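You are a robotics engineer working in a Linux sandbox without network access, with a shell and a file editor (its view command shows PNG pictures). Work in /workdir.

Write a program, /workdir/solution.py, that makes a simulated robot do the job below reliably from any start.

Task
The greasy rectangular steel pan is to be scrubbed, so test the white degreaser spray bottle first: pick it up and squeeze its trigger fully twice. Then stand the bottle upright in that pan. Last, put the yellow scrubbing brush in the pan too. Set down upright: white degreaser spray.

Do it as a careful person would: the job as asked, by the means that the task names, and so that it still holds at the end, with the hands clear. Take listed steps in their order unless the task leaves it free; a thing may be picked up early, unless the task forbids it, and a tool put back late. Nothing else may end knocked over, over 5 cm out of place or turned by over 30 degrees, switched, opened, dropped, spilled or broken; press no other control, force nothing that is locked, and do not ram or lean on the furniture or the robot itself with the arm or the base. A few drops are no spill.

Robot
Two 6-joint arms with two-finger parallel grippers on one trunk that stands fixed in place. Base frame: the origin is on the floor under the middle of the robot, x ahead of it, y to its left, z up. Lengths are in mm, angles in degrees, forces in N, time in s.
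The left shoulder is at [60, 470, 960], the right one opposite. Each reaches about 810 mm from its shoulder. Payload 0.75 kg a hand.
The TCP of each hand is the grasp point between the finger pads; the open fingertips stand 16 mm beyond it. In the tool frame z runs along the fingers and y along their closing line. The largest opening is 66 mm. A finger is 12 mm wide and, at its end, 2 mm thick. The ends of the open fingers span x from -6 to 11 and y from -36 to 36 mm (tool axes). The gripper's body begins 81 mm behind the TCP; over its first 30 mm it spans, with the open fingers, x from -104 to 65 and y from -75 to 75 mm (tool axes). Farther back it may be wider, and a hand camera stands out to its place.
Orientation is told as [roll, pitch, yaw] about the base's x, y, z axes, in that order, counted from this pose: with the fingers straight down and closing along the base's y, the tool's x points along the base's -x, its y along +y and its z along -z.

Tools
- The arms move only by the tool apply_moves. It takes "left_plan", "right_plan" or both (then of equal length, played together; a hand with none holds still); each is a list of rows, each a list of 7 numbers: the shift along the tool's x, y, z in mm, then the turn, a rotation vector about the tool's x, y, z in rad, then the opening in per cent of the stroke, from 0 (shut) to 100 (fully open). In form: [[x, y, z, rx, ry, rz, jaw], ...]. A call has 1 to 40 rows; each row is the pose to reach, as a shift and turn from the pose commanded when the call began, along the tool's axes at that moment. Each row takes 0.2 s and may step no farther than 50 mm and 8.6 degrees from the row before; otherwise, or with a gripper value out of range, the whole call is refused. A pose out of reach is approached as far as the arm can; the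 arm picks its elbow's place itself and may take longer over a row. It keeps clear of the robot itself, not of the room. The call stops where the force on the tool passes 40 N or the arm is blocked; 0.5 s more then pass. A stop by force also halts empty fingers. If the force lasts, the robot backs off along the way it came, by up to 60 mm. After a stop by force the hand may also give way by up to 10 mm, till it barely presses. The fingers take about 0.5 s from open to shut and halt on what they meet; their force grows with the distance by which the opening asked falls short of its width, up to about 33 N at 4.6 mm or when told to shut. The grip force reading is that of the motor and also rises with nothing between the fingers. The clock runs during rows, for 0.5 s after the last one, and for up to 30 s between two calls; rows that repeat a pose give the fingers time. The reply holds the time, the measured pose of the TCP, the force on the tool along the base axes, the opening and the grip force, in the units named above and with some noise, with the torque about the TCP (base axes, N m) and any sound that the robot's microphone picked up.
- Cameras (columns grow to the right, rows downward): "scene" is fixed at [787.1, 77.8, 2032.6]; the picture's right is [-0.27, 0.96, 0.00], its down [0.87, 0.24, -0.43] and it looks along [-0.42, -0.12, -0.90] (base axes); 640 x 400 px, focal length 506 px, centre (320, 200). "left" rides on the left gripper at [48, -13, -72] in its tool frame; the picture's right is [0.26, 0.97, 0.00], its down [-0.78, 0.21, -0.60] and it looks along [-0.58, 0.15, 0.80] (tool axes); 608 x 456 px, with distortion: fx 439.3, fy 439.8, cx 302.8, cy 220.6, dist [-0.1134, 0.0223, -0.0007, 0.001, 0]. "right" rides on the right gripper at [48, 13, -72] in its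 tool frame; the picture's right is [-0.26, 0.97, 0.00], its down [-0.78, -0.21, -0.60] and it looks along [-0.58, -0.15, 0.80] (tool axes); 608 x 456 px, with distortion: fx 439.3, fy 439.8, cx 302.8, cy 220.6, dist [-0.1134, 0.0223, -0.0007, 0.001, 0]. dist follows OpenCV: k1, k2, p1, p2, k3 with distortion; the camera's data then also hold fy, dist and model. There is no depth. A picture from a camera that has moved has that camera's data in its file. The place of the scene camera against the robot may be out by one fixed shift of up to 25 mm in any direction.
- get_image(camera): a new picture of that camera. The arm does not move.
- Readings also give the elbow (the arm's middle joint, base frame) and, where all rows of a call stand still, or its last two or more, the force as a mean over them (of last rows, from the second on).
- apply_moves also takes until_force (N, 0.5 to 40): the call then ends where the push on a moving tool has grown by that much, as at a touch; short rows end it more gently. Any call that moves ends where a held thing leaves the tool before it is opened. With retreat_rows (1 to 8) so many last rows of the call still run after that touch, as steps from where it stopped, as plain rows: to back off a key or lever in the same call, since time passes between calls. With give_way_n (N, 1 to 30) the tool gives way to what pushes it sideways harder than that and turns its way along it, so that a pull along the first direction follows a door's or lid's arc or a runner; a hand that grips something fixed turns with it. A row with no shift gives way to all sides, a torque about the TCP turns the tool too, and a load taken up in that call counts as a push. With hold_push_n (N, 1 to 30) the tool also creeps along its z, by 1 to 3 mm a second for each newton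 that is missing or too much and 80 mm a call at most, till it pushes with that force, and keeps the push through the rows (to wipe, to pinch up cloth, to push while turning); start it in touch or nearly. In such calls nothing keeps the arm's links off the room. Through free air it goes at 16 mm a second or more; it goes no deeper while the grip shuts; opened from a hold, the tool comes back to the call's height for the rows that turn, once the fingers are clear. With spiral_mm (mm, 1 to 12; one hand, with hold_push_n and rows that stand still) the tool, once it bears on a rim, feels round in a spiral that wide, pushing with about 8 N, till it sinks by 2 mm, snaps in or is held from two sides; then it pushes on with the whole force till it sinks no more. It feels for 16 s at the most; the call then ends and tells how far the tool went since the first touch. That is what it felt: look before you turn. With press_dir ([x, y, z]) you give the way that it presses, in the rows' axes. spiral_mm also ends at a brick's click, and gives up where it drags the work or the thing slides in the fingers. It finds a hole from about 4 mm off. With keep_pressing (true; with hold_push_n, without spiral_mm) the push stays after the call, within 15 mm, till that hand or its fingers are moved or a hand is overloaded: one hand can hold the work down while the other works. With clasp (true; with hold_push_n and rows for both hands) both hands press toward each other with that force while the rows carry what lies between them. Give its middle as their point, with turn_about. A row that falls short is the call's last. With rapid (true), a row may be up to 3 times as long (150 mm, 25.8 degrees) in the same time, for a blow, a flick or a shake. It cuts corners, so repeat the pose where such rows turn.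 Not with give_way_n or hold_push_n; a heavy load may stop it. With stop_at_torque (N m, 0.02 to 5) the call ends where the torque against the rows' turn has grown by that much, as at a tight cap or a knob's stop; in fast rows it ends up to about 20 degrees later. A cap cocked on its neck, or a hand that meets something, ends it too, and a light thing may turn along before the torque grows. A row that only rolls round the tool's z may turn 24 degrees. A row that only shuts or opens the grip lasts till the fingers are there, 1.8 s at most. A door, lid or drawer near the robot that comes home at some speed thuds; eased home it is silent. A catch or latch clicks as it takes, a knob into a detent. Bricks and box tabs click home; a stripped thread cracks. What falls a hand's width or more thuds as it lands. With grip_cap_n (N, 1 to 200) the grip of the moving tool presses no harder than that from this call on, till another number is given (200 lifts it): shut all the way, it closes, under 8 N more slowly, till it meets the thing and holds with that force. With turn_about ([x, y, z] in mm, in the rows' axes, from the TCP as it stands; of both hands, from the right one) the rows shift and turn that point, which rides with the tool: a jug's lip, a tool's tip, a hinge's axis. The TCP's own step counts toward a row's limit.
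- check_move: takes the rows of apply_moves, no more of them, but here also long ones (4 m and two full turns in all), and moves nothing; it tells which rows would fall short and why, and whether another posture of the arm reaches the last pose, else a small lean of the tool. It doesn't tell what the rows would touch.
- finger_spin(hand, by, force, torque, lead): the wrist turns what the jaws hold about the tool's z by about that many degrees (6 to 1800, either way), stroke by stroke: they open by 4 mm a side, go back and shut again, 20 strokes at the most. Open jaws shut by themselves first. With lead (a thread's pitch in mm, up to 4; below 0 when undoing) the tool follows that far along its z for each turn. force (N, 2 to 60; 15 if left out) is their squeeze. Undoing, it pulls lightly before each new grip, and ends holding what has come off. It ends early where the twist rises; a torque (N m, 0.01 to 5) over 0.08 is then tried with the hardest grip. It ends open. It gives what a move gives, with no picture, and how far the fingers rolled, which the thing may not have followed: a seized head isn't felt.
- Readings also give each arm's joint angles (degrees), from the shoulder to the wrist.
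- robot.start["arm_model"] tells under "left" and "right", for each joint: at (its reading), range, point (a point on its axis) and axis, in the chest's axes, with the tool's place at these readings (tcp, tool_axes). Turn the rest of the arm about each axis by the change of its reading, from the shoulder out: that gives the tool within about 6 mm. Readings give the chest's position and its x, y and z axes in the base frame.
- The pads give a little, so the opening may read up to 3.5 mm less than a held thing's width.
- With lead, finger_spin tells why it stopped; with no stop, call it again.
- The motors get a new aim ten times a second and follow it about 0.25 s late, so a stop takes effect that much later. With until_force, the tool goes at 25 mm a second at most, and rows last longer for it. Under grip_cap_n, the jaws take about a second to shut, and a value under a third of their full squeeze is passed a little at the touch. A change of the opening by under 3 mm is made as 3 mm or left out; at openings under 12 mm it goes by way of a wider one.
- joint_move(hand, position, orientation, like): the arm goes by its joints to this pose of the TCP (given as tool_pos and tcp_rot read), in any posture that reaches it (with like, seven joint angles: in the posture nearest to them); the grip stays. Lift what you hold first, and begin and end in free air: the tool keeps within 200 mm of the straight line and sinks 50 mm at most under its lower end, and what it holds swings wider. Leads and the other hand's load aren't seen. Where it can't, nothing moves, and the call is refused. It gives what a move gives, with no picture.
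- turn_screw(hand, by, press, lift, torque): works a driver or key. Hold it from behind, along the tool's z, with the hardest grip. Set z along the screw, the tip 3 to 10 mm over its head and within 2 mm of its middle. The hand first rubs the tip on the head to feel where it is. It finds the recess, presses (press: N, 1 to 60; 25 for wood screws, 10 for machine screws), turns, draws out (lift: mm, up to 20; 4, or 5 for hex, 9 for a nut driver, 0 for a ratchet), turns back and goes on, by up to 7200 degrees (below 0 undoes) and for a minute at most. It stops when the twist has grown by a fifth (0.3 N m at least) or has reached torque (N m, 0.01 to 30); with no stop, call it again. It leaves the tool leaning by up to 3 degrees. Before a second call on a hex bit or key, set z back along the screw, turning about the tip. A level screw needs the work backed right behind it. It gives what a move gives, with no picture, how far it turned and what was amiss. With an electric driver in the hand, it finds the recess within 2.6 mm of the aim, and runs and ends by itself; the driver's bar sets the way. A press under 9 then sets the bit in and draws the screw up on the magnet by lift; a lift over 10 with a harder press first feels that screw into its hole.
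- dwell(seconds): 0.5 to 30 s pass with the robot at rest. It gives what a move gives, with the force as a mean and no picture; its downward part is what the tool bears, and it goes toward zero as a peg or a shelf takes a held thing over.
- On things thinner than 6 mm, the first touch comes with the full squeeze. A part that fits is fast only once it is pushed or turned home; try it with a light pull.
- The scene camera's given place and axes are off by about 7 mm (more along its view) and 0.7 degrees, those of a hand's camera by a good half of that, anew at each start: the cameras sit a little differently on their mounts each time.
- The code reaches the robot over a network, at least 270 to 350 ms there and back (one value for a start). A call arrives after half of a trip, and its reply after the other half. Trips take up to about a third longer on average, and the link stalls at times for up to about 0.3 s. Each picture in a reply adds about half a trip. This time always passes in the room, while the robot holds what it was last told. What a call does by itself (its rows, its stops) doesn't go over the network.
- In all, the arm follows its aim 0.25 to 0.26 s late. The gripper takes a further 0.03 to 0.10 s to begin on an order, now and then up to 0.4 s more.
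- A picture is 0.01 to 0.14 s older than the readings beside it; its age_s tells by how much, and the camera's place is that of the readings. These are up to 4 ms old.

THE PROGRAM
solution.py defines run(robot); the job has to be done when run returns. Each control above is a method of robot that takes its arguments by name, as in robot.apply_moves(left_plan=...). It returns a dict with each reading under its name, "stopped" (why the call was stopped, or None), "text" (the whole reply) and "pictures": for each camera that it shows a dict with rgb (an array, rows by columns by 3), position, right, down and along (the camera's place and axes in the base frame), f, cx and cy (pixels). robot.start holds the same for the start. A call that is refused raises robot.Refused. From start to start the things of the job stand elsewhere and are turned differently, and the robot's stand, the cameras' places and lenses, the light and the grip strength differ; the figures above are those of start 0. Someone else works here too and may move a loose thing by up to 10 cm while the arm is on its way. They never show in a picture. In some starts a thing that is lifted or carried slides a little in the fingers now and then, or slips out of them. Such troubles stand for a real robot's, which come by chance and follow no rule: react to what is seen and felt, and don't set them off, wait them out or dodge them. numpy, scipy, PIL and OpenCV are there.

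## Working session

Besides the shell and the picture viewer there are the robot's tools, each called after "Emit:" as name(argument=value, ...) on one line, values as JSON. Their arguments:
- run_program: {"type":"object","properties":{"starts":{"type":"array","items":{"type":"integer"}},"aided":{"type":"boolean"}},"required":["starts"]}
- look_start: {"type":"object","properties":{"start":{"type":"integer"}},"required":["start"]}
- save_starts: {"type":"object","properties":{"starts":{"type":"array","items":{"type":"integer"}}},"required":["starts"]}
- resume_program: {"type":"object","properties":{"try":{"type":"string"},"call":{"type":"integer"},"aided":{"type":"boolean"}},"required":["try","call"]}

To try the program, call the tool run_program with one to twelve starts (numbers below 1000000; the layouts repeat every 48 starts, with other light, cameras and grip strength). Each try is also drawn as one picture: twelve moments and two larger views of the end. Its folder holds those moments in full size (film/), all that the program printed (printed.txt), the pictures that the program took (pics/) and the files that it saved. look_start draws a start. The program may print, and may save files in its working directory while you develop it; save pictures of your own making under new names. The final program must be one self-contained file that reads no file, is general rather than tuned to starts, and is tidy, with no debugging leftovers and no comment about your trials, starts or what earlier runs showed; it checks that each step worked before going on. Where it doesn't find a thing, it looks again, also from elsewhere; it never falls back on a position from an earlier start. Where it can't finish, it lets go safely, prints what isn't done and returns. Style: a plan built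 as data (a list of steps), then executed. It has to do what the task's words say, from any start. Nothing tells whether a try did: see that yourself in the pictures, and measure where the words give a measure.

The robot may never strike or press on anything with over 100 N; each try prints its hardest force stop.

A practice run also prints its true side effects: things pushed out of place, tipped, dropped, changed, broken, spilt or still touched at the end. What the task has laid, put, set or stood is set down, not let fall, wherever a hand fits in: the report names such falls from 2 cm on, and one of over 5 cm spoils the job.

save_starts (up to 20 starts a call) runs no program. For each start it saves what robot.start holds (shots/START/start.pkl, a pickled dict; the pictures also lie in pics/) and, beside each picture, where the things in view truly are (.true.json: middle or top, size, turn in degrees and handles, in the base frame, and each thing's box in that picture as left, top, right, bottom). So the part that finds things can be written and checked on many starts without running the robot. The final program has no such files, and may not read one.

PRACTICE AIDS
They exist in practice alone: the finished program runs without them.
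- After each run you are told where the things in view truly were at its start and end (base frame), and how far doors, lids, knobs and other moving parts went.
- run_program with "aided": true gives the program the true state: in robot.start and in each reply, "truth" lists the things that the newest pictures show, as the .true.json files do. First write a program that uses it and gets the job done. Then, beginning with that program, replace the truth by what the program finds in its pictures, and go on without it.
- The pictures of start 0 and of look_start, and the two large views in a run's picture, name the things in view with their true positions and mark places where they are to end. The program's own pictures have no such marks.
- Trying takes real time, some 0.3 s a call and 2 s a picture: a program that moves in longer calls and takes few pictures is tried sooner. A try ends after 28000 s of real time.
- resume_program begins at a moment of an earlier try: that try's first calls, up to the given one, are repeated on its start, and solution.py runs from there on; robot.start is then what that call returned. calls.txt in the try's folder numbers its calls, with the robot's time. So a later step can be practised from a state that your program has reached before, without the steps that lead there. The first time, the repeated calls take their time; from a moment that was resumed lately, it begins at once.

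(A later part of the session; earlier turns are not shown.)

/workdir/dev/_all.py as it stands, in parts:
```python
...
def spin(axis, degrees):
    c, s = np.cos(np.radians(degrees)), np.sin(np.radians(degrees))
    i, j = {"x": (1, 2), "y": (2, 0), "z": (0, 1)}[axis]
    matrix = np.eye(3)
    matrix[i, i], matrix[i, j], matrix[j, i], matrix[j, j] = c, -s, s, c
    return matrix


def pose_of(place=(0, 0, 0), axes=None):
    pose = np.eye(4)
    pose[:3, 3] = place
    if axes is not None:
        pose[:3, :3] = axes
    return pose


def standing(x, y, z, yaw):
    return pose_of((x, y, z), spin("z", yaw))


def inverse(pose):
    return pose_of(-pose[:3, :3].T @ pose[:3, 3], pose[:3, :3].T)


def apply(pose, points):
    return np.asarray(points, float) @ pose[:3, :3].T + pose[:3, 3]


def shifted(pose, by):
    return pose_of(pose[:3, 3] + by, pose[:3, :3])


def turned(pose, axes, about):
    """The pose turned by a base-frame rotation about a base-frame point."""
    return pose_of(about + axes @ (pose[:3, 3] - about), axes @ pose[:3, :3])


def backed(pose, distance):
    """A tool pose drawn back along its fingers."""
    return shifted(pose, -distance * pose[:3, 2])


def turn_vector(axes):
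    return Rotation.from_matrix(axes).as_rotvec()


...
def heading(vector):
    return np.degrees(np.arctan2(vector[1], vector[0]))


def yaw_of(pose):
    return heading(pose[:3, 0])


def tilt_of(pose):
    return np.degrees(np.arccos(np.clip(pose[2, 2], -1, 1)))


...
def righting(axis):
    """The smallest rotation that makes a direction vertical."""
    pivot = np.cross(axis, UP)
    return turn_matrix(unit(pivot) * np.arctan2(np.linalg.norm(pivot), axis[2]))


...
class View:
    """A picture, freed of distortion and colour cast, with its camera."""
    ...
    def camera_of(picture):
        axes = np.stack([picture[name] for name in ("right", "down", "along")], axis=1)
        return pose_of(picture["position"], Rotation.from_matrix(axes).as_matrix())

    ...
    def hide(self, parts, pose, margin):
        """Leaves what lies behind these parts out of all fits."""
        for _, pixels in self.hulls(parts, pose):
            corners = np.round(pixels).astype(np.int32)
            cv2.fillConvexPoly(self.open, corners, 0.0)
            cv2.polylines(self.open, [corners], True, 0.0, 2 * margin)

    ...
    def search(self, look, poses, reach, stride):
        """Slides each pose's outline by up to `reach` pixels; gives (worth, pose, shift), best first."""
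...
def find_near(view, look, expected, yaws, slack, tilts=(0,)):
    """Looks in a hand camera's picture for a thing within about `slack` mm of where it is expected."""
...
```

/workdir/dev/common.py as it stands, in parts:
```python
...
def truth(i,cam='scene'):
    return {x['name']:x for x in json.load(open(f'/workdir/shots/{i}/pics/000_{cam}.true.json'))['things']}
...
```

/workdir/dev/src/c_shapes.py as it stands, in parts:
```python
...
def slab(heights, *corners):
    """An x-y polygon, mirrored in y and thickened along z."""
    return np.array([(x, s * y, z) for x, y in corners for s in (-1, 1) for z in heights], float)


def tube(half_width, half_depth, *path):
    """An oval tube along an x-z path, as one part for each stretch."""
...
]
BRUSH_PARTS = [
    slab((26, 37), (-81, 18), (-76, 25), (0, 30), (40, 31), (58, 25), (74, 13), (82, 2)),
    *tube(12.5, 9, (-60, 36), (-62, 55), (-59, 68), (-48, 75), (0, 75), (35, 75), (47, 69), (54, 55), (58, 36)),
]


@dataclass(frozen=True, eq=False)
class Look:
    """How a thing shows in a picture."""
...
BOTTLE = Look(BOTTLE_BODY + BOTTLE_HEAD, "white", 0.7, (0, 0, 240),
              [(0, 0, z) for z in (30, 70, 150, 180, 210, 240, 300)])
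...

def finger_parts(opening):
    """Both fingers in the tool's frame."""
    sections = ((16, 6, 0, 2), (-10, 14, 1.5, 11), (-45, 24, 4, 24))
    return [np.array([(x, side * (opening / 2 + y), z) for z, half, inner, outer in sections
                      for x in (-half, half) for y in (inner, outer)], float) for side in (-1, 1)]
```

View /workdir/dev/h.png

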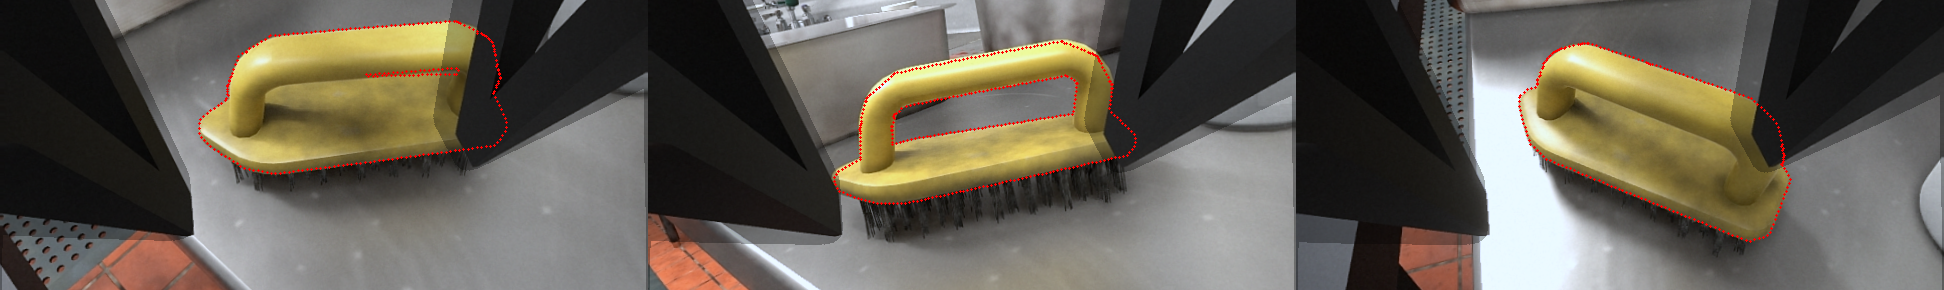

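```bash
cd /workdir/dev; python3 - <<'E'
s=open('src/c_shapes.py').read()
a=s.index('BRUSH_PARTS = ['); b=s.index('@dataclass(frozen')
s=s[:a]+'''BRUSH_PARTS = [
    slab((25.5, 32.5), (-81, 16), (-74, 24), (0, 29.2), (41.6, 31.6), (57, 26.8), (74.5, 12.5), (82, 4)),
    *tube(13.7, 8.5, (-61.5, 32), (-66.5, 58), (-62, 68.5), (-51, 75.5), (0, 75.5), (36.5, 75), (48, 67.6),
          (53, 56.5), (59, 32)),
]


'''+s[b:]
a=s.index('def finger_parts')
s=s[:a]+'''def finger_parts(opening):
    """Both fingers in the tool's frame."""
    sections = ((16.6, -2.3, 7.7, 0, 1.6), (-45, -22.6, 21, 5.3, 26))
    return [np.array([(x, side * (opening / 2 + y), z) for z, low, high, inner, outer in sections
                      for x in (low, high) for y in (inner, outer)]) for side in (-1, 1)]


FULL_OPENING = 66.0
FINGERS = Look(finger_parts(FULL_OPENING), "black", 0.0, (0, 0, 16), [(0, -37, 8), (0, 37, 8)])


'''
open('src/c_shapes.py','w').write(s)
E
cat > src/b_kin.py <<'E'
# ---------------------------------------------------------------- arm kinematics
# A posture is the six moving joints: waist, shoulder, elbow, forearm roll, wrist bend, hand roll.

SIDE = {"left": 1.0, "right": -1.0}
UPPER_ARM, UPPER_ARM_BEND, FOREARM, HAND = 305.9, 11.3, 300.0, 200.0
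JOINT_LOW = np.array([-175, -104, 2, -175, -105, -175])
JOINT_HIGH = np.array([175, 70, 178, 175, 126, 175])
FINGERS_DOWN = np.diag([-1.0, 1.0, -1.0])
FINGERS_LEVEL = spin("y", -90) @ FINGERS_DOWN


def shoulder(hand):
    return np.array([60.0, 470.0 * SIDE[hand], 960.0])


def tool_pose(place, bearing, dip, roll=0.0):
    """Fingers pointing along `bearing`, `dip` degrees below level; the camera is underneath."""
    return pose_of(place, spin("z", bearing) @ spin("y", dip) @ FINGERS_LEVEL @ spin("z", roll))


def forward(hand, posture):
    """The tool's pose, the elbow and the wrist in a posture."""
    sense = -SIDE[hand]
    waist = spin("z", sense * posture[0])
    elbow = shoulder(hand) + UPPER_ARM * (waist @ spin("y", posture[1] + UPPER_ARM_BEND))[:, 2]
    forearm = waist @ spin("y", posture[1] + posture[2] - 90)
    wrist = elbow + FOREARM * forearm[:, 0]
    axes = forearm @ spin("x", sense * posture[3]) @ spin("y", posture[4]) @ spin("x", sense * posture[5])
    axes = axes @ FINGERS_LEVEL
    return pose_of(wrist + HAND * axes[:, 2], axes), elbow, wrist


def stretch(hand, pose):
    """How far the wrist is from the shoulder when the tool has this pose."""
    return np.linalg.norm(pose[:3, 3] - HAND * pose[:3, 2] - shoulder(hand))


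def postures(hand, pose, margin=3.0):
    """The elbow-up postures that reach a pose, `margin` degrees inside the joints' limits."""
    wrist = pose[:3, 3] - HAND * pose[:3, 2] - shoulder(hand)
    span = np.linalg.norm(wrist)
    if not 100 < span < UPPER_ARM + FOREARM - 2:
        return []
    bearing, rise = heading(wrist), np.degrees(np.arcsin(wrist[2] / span))
    at_shoulder = np.degrees(np.arccos((UPPER_ARM ** 2 + span ** 2 - FOREARM ** 2) / (2 * UPPER_ARM * span)))
    at_wrist = np.degrees(np.arccos((FOREARM ** 2 + span ** 2 - UPPER_ARM ** 2) / (2 * FOREARM * span)))
    lean, dip = 90 - rise - at_shoulder - UPPER_ARM_BEND, at_wrist - rise
    rest = (spin("z", bearing) @ spin("y", dip)).T @ pose[:3, :3] @ FINGERS_LEVEL.T
    sense, found = -SIDE[hand], []
    for s in (1, -1):
        posture = np.array([sense * bearing, lean, dip + 90 - lean,
                            sense * heading((-s * rest[2, 0], s * rest[1, 0])),
                            s * np.degrees(np.arccos(np.clip(rest[0, 0], -1, 1))),
                            sense * heading((s * rest[0, 2], s * rest[0, 1]))])
        if (posture >= JOINT_LOW + margin).all() and (posture <= JOINT_HIGH - margin).all():
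            found.append(posture)
    return found


def nearest_posture(hand, pose, like):
    return min(postures(hand, pose), key=lambda p: np.abs(p - like).sum(), default=None)


E
cat > exlib.py <<'E'
import pickle
np.set_printoptions(suppress=True,precision=1,linewidth=200)
class X:
    def __init__(s,robot):
        s.r=robot; s.last=dict(robot.start); s.jaw={"left":100,"right":100}; s.n=0; s.mount={}; s.truth=robot.start.get("truth")
        for h in SIDE:
            p=robot.start["pictures"][h]; v=View(p,inverse(s.pose(h))@View.camera_of(p))
            f=v.search(FINGERS,[np.eye(4)],40,2)[0]; P=shifted(np.eye(4),v.camera[:3,:3]@np.append(f[2]/v.f*100,0))
            g=v.fit(FINGERS,P,np.array([4,4,4,.3,.3,.3]),(12,12,8,8,5,3)); s.mount[h]=inverse(g.pose)@v.camera; print("mount",h,g.pose[:3,3],round(g.score,2))
    def upd(s,rep):
        s.last.update(rep)
        if rep.get("truth"): s.truth=rep["truth"]
        if rep.get("stopped"): print("STOPPED",rep["stopped"])
        extra=[l for l in rep["text"].split("\n") if not l.startswith(("left_","right_","chest","time","left joints","right joints","truth","pictures"))]
        if extra: print("  TEXT",extra)
        return rep
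    def T(s,name):
        t=s.truth["things"] if isinstance(s.truth,dict) else s.truth
        return next((x for x in t if x["name"]==name),None)
    def tb(s):
        b=s.T("white degreaser spray"); return None if b is None else (b["centre"],b["tilt"],b["foot_top_z"][0])
    def pose(s,h): return pose_of(s.last[h+"_tool_pos"],Rotation.from_euler("xyz",s.last[h+"_tcp_rot"],degrees=True).as_matrix()@FINGERS_DOWN)
    def q(s,h): return np.delete(s.last[h+"_joint angles"],2)
    def go(s,h,P,step=15,turn=4,hold=1,say=True,**kw):
        D=inverse(s.pose(h))@P; d=D[:3,3]; rv=turn_vector(D[:3,:3])
        n=int(min(38,max(1,np.ceil(np.linalg.norm(d)/step),np.ceil(np.degrees(np.linalg.norm(rv))/turn))))
        rows=[[*map(float,d*k/n),*map(float,rv*k/n),s.jaw[h]] for k in range(1,n+1)]; rows+=[rows[-1]]*hold
        rep=s.upd(s.r.apply_moves(**{h+"_plan":rows},**kw)); E=inverse(P)@s.pose(h)
        if say: print(f"go {h[0]} t={rep['time_s']} err(tool)",E[:3,3],np.degrees(turn_vector(E[:3,:3])),"F",rep[h+"_wrist_force"],"o",rep[h+"_opening"])
        return rep
    def jm(s,h,P,like=None):
        q=nearest_posture(h,P,np.zeros(6) if like is None else like); P=forward(h,q)[0]
        rep=s.upd(s.r.joint_move(hand=h,position=P[:3,3].tolist(),orientation=Rotation.from_matrix(P[:3,:3]@FINGERS_DOWN).as_euler("xyz",degrees=True).tolist(),like=np.insert(q,2,0).tolist()))
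        print(f"jm {h[0]} t={rep['time_s']} q",q.round(),"dq",s.q(h)-q,"err",s.pose(h)[:3,3]-P[:3,3],"F",rep[h+"_wrist_force"]); return rep
    def jaws(s,h,v,n=2,**kw):
        s.jaw[h]=v; r=s.upd(s.r.apply_moves(**{h+"_plan":[[0,0,0,0,0,0,v]]*n},**kw)); print("jaw",h,v,"t",r["time_s"],r[h+"_opening"],r[h+"_grasp_force"],r[h+"_wrist_force"]); return r
    def view(s,cam,tag=""):
        rep=s.upd(s.r.get_image(camera=cam)); s.n+=1; p=rep["pictures"][cam]
        pickle.dump({"pic":p,"cam":cam,"read":{k:v for k,v in s.last.items() if k not in("pictures","arm_model")},"truth":s.truth,"mount":s.mount.get(cam)},open(f"rec{s.n:02d}_{cam}_{tag}.pkl","wb"))
        if cam=="scene": return View(p)
        v=View(p,s.pose(cam)@s.mount[cam]); v.hide(finger_parts(s.last[cam+"_opening"]),s.pose(cam),8); return v
E
cat > ex4.py <<'E'
def run(robot):
    B=X(robot); h="right"
    b=B.T("white degreaser spray"); P=standing(*b["centre"][:2],855,b["yaw"]+180)@pose_of((-6.5,0,0))
    az=heading(P[:3,3]-shoulder(h)); dip=0
    G=inverse(P)@tool_pose(apply(P,(0,0,215)),az,dip)@pose_of((0,0,4))
    B.go(h,shifted(B.pose(h),(0,0,50)))
    B.jm(h,tool_pose(shoulder(h)+spin("z",az)@[330,0,280],az,20))
    B.jm(h,backed(P@G,130))
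    for d,nx in((130,70),(70,40),(40,0)):
        v=B.view(h,f"pre{d}"); s=find_near(v,BOTTLE,P,[0],25 if d>100 else 8,(-4,0,4)); P=s.pose
        print("fit",round(s.score,2),round(s.seen,2),apply(P,(0,0,215)),round(tilt_of(P),1),round(yaw_of(P),1))
        Pu=turned(P,righting(P[:3,2]),apply(P,(0,0,215)))
        B.go(h,backed(tool_pose(apply(P,(0,0,215)),az,dip),nx-4),step=10)
    B.view(h,"in"); B.jaws(h,0); B.view(h,"shut"); print(B.tb())
    p0=B.pose(h)
    for dz in (30,70):
        B.go(h,shifted(p0,(0,0,dz)),step=6); B.view(h,"lift"); print(B.tb(),B.pose(h)[:3,3]-p0[:3,3],B.q(h))
    for k in range(3):
        B.upd(robot.dwell(seconds=5)); B.view(h,"hold"); print(B.tb(),B.pose(h)[:3,3]-p0[:3,3],B.last[h+"_opening"],B.last[h+"_wrist_force"])
    for dz in (150,150,90):
        B.go(h,shifted(p0,(0,0,dz)),step=10); B.view(h,"lift"); print(B.tb(),B.pose(h)[:3,3]-p0[:3,3],B.q(h))
    for a in (15,0):
        B.jm(h,turned(shifted(p0,(0,0,170)),spin("z",a),shoulder(h))); B.view(h,"swing"); print(B.tb(),B.pose(h)[:3,3]-p0[:3,3])
E
cat src/[a-d]*.py exlib.py ex4.py > ../solution.py
```

```text
(no output)
```

Emit:
run_program(starts=[24], aided=true)

```text
start 24: the program ran to its end; ended at 57 s after 32 calls; force stops 0; side effects: degreaser is still touched; picture: runs/008_start24/film.png
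truly, at the start (base frame, mm): white degreaser spray middle [526.0, -249.0, 1010.0], turned 90.0 degrees; degreaser trigger middle [526.0, -282.0, 1120.0], turned to -0.0 degrees (shut 0.0, open 22.0); gastro pan top [395.0, 160.0, 859.0], turned -10.0 degrees; scrubbing brush middle [350.0, -152.0, 897.0], turned 133.0 degrees; steam pan middle [395.0, 160.0, 905.0], turned -10.0 degrees; baked-on ramekin middle [526.0, -650.0, 878.0], turned -90.0 degrees; sponge middle [700.0, 505.0, 871.0]
truly, at the end (base frame, mm): white degreaser spray middle [527.0, -239.0, 1149.0], turned 92.0 degrees; degreaser trigger middle [528.0, -275.0, 1258.0], turned to -0.0 degrees (shut 0.0, open 22.0); gastro pan top [395.0, 160.0, 859.0], turned -10.0 degrees; scrubbing brush middle [350.0, -152.0, 897.0], turned 133.0 degrees; steam pan middle [395.0, 160.0, 905.0], turned -10.0 degrees; dish soap pump middle [881.0, -250.0, 1074.0], slid to -0.0 (shut 0.0, open 20.0); carrot end middle [631.0, -125.0, 863.0], turned -10.0 degrees; stock pot lid middle [756.0, 40.0, 1069.0], turned 0.0 degrees; carrot end middle [671.0, -140.0, 863.0], turned -90.0 degrees; carrot end middle [696.0, -180.0, 863.0], turned -50.0 degrees; sponge middle [700.0, 505.0, 871.0]; lidded tub middle [890.0, -220.0, 1460.0], turned -90.0 degrees; steel scourer middle [686.0, -450.0, 872.0], turned -90.0 degrees
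truly, parts that move: degreaser trigger turns from 0 (shut) to 22 (open) degrees: -0 at the start, -0 to -0 on the way, -0 at the end; utensil drawer slides from 0 (shut) to 400 (open) mm: 0 at the start, 0 to 0 on the way, 0 at the end; dish soap pump slides from 0 (shut) to 20 (open) mm: -0 at the start, -0 to -0 on the way, -0 at the end; sanitiser pump slides from 0 (shut) to 20 (open) mm: -0 at the start, -0 to -0 on the way, -0 at the end
serWarning: Gimbal lock detected. Setting third angle to zero since it is not possible to uniquely determine all angles.
jm r t=7.1 q [ 26. -18. 148.  -0. -40.   0.] dq [ 0.1  0.1 -0.4  0.   0.7 -0.1] err [ 0.2  0.8 -0.3] F [0.6, 2.7, 8.7]
  TEXT ['taken']
fit 0.8 0.42 [ 519.5 -222.  1061.3] 2.2 -86.9
go r t=10.2 err(tool) [ 6.9 -1.9 -4.5] [ 0.2  1.  -0.1] F [-9.8, -8.4, 3.0] o 66.0
  TEXT ['taken']
fit 0.88 0.54 [ 521.8 -221.5 1064.1] 1.7 -87.1
go r t=12.8 err(tool) [-0.9  1.9 -0. ] [ 0.  -0.5  0.2] F [-12.5, -4.9, -0.9] o 66.0
  TEXT ['taken']
fit 0.87 0.66 [ 522.8 -222.9 1064.8] 1.6 -87.1
go r t=15.6 err(tool) [0.7 1.6 0.5] [-0.1 -0.1 -0.4] F [-13.6, -6.2, -0.4] o 66.0
  TEXT ['taken']
jaw right 0 t 17.6 31.9 33.5 [-10.9, -5.0, 0.6]
  TEXT ['taken']
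([526.0, -248.0, 1010.0], 0, 855.0)
go r t=20.2 err(tool) [29.2 -0.   5.5] [ 0.2  3.6 -0.4] F [0.3, -1.8, -17.0] o 31.9
  TEXT ['taken']
([529.0, -245.0, 1011.0], 2, 855.0) [5.1 2.3 0.8] [ 29.1   6.3 119.2   6.  -32.1  -5.6]
go r t=24.4 err(tool) [ 6.5  0.5 -0.1] [-0.1  1.1  0.4] F [2.3, 2.5, -15.8] o 31.9
  TEXT ['taken']
([525.0, -244.0, 1074.0], 1, 917.0) [-0.3  0.4 63.5] [ 29.1   0.  115.5   7.  -24.5  -6.2]
  TEXT ['taken']
([526.0, -244.0, 1078.0], 2, 921.0) [-0.3  0.4 67.7] 31.9 [3.4, 3.4, -12.5]
  TEXT ['taken']
([526.0, -243.0, 1081.0], 2, 923.0) [-0.3  0.4 70.4] 31.9 [5.0, 3.3, -11.7]
  TEXT ['taken']
([526.0, -243.0, 1082.0], 2, 925.0) [-0.8  0.4 72.6] 31.9 [4.0, 3.2, -11.1]
go r t=47.2 err(tool) [10.4  1.6  0.6] [-0.4  1.  -0. ] F [-0.1, 1.8, -18.8] o 31.9
  TEXT ['taken']
([525.0, -241.0, 1150.0], 1, 993.0) [ -0.1   1.7 139.6] [ 29.1  -4.4 105.3  14.3 -10.3 -14.4]
go r t=49.3 err(tool) [-0.4 -0.3 -0.7] [-0.   0.  -0.1] F [-0.5, 1.2, -17.6] o 31.9
  TEXT ['taken']
([525.0, -243.0, 1160.0], 2, 1003.0) [ -0.5  -0.6 150.4] [ 28.9  -4.9 104.4  16.4  -9.9 -16.6]
go r t=52.3 err(tool) [-29.   -1.4  -6.1] [ 0.2 -3.1 -0. ] F [1.9, 2.7, 1.9] o 31.9
  TEXT ['taken']
([524.0, -246.0, 1128.0], 5, 968.0) [ -5.   -3.8 119. ] [ 28.9  -4.  111.7   8.2 -21.1  -8.1]
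jm r t=54.3 q [ 44.  -5. 101.  26.  -7. -26.] dq [-0.2  1.4  1.6 -0.7  0.1  0.6] err [  4.    2.1 -27.4] F [-12.2, -8.5, -13.0]
  TEXT ['taken']
([452.0, -128.0, 1152.0], 2, 996.0) [-76.2 114.8 142.6]
jm r t=56.2 q [ 29.  -5. 101.  26.  -7. -26.] dq [ 0.3  1.5  1.2  1.8  0.5 -2.1] err [  3.2   4.8 -26.3] F [-10.2, -1.1, -10.2]
  TEXT ['taken']
([527.0, -239.0, 1149.0], 1, 993.0) [  3.2   4.8 143.7]
```

```bash
cd /workdir; ls . dev dev/src runs; cat dev/src/a_geom.py dev/src/b_kin.py
```

```text
.:
dev
pics
runs
shots
solution.py
start0

dev:
_all.py
brushfit.py
common.py
ex1.py
ex2.py
ex3.py
ex4.py
exlib.py
fingerfit.py
h.png
h1.png
kin.py
ld.py
lib0.py
m0.png
m1.png
m2.png
m3.png
montage.py
rect.py
scene_err.npy
shapefit.py
sheet.py
src
t_hand.py
t_scene.py

dev/src:
a_geom.py
b_kin.py
c_shapes.py
d_vision.py

runs:
002_start1
005_start24
006_start24
007_start24
008_start24
import itertools
from dataclasses import dataclass, field

import cv2
import numpy as np
from scipy.spatial.transform import Rotation

# ---------------------------------------------------------------- geometry
# A pose is a 4 x 4 matrix in the base frame; lengths in mm, angles in degrees.

UP = np.array([0.0, 0.0, 1.0])


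def spin(axis, degrees):
    c, s = np.cos(np.radians(degrees)), np.sin(np.radians(degrees))
    i, j = {"x": (1, 2), "y": (2, 0), "z": (0, 1)}[axis]
    matrix = np.eye(3)
    matrix[i, i], matrix[i, j], matrix[j, i], matrix[j, j] = c, -s, s, c
    return matrix


def pose_of(place=(0, 0, 0), axes=None):
    pose = np.eye(4)
    pose[:3, 3] = place
    if axes is not None:
        pose[:3, :3] = axes
    return pose


def standing(x, y, z, yaw):
    return pose_of((x, y, z), spin("z", yaw))


def inverse(pose):
    return pose_of(-pose[:3, :3].T @ pose[:3, 3], pose[:3, :3].T)


def apply(pose, points):
    return np.asarray(points, float) @ pose[:3, :3].T + pose[:3, 3]


def shifted(pose, by):
    return pose_of(pose[:3, 3] + by, pose[:3, :3])


def turned(pose, axes, about):
    """The pose turned by a base-frame rotation about a base-frame point."""
    return pose_of(about + axes @ (pose[:3, 3] - about), axes @ pose[:3, :3])


def backed(pose, distance):
    """A tool pose drawn back along its fingers."""
    return shifted(pose, -distance * pose[:3, 2])


def turn_vector(axes):
    return Rotation.from_matrix(axes).as_rotvec()


def turn_matrix(vector):
    return Rotation.from_rotvec(vector).as_matrix()


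def angle_between(a, b):
    return np.degrees(np.linalg.norm(turn_vector(a[:3, :3].T @ b[:3, :3])))


def distance(a, b):
    return np.linalg.norm(a[:3, 3] - b[:3, 3])


def blend(a, b, share):
    turn = turn_matrix(share * turn_vector(a[:3, :3].T @ b[:3, :3]))
    return pose_of((1 - share) * a[:3, 3] + share * b[:3, 3], a[:3, :3] @ turn)


def wrap(degrees):
    return (degrees + 180) % 360 - 180


def heading(vector):
    return np.degrees(np.arctan2(vector[1], vector[0]))


def yaw_of(pose):
    return heading(pose[:3, 0])


def tilt_of(pose):
    return np.degrees(np.arccos(np.clip(pose[2, 2], -1, 1)))


def unit(vector):
    return vector / (np.linalg.norm(vector, axis=-1, keepdims=True) + 1e-9)


def righting(axis):
    """The smallest rotation that makes a direction vertical."""
    pivot = np.cross(axis, UP)
    return turn_matrix(unit(pivot) * np.arctan2(np.linalg.norm(pivot), axis[2]))


# ---------------------------------------------------------------- arm kinematics
# A posture is the six moving joints: waist, shoulder, elbow, forearm roll, wrist bend, hand roll.

SIDE = {"left": 1.0, "right": -1.0}
UPPER_ARM, UPPER_ARM_BEND, FOREARM, HAND = 305.9, 11.3, 300.0, 200.0
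JOINT_LOW = np.array([-175, -104, 2, -175, -105, -175])
JOINT_HIGH = np.array([175, 70, 178, 175, 126, 175])
FINGERS_DOWN = np.diag([-1.0, 1.0, -1.0])
FINGERS_LEVEL = spin("y", -90) @ FINGERS_DOWN


def shoulder(hand):
    return np.array([60.0, 470.0 * SIDE[hand], 960.0])


def tool_pose(place, bearing, dip, roll=0.0):
    """Fingers pointing along `bearing`, `dip` degrees below level; the camera is underneath."""
    return pose_of(place, spin("z", bearing) @ spin("y", dip) @ FINGERS_LEVEL @ spin("z", roll))


def forward(hand, posture):
    """The tool's pose, the elbow and the wrist in a posture."""
    sense = -SIDE[hand]
    waist = spin("z", sense * posture[0])
    elbow = shoulder(hand) + UPPER_ARM * (waist @ spin("y", posture[1] + UPPER_ARM_BEND))[:, 2]
    forearm = waist @ spin("y", posture[1] + posture[2] - 90)
    wrist = elbow + FOREARM * forearm[:, 0]
    axes = forearm @ spin("x", sense * posture[3]) @ spin("y", posture[4]) @ spin("x", sense * posture[5])
    axes = axes @ FINGERS_LEVEL
    return pose_of(wrist + HAND * axes[:, 2], axes), elbow, wrist


def stretch(hand, pose):
    """How far the wrist is from the shoulder when the tool has this pose."""
    return np.linalg.norm(pose[:3, 3] - HAND * pose[:3, 2] - shoulder(hand))


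def postures(hand, pose, margin=3.0):
    """The elbow-up postures that reach a pose, `margin` degrees inside the joints' limits."""
    wrist = pose[:3, 3] - HAND * pose[:3, 2] - shoulder(hand)
    span = np.linalg.norm(wrist)
    if not 100 < span < UPPER_ARM + FOREARM - 2:
        return []
    bearing, rise = heading(wrist), np.degrees(np.arcsin(wrist[2] / span))
    at_shoulder = np.degrees(np.arccos((UPPER_ARM ** 2 + span ** 2 - FOREARM ** 2) / (2 * UPPER_ARM * span)))
    at_wrist = np.degrees(np.arccos((FOREARM ** 2 + span ** 2 - UPPER_ARM ** 2) / (2 * FOREARM * span)))
    lean, dip = 90 - rise - at_shoulder - UPPER_ARM_BEND, at_wrist - rise
    rest = (spin("z", bearing) @ spin("y", dip)).T @ pose[:3, :3] @ FINGERS_LEVEL.T
    sense, found = -SIDE[hand], []
    for s in (1, -1):
        posture = np.array([sense * bearing, lean, dip + 90 - lean,
                            sense * heading((-s * rest[2, 0], s * rest[1, 0])),
                            s * np.degrees(np.arccos(np.clip(rest[0, 0], -1, 1))),
                            sense * heading((s * rest[0, 2], s * rest[0, 1]))])
        if (posture >= JOINT_LOW + margin).all() and (posture <= JOINT_HIGH - margin).all():
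            found.append(posture)
    return found


def nearest_posture(hand, pose, like):
    return min(postures(hand, pose), key=lambda p: np.abs(p - like).sum(), default=None)
```

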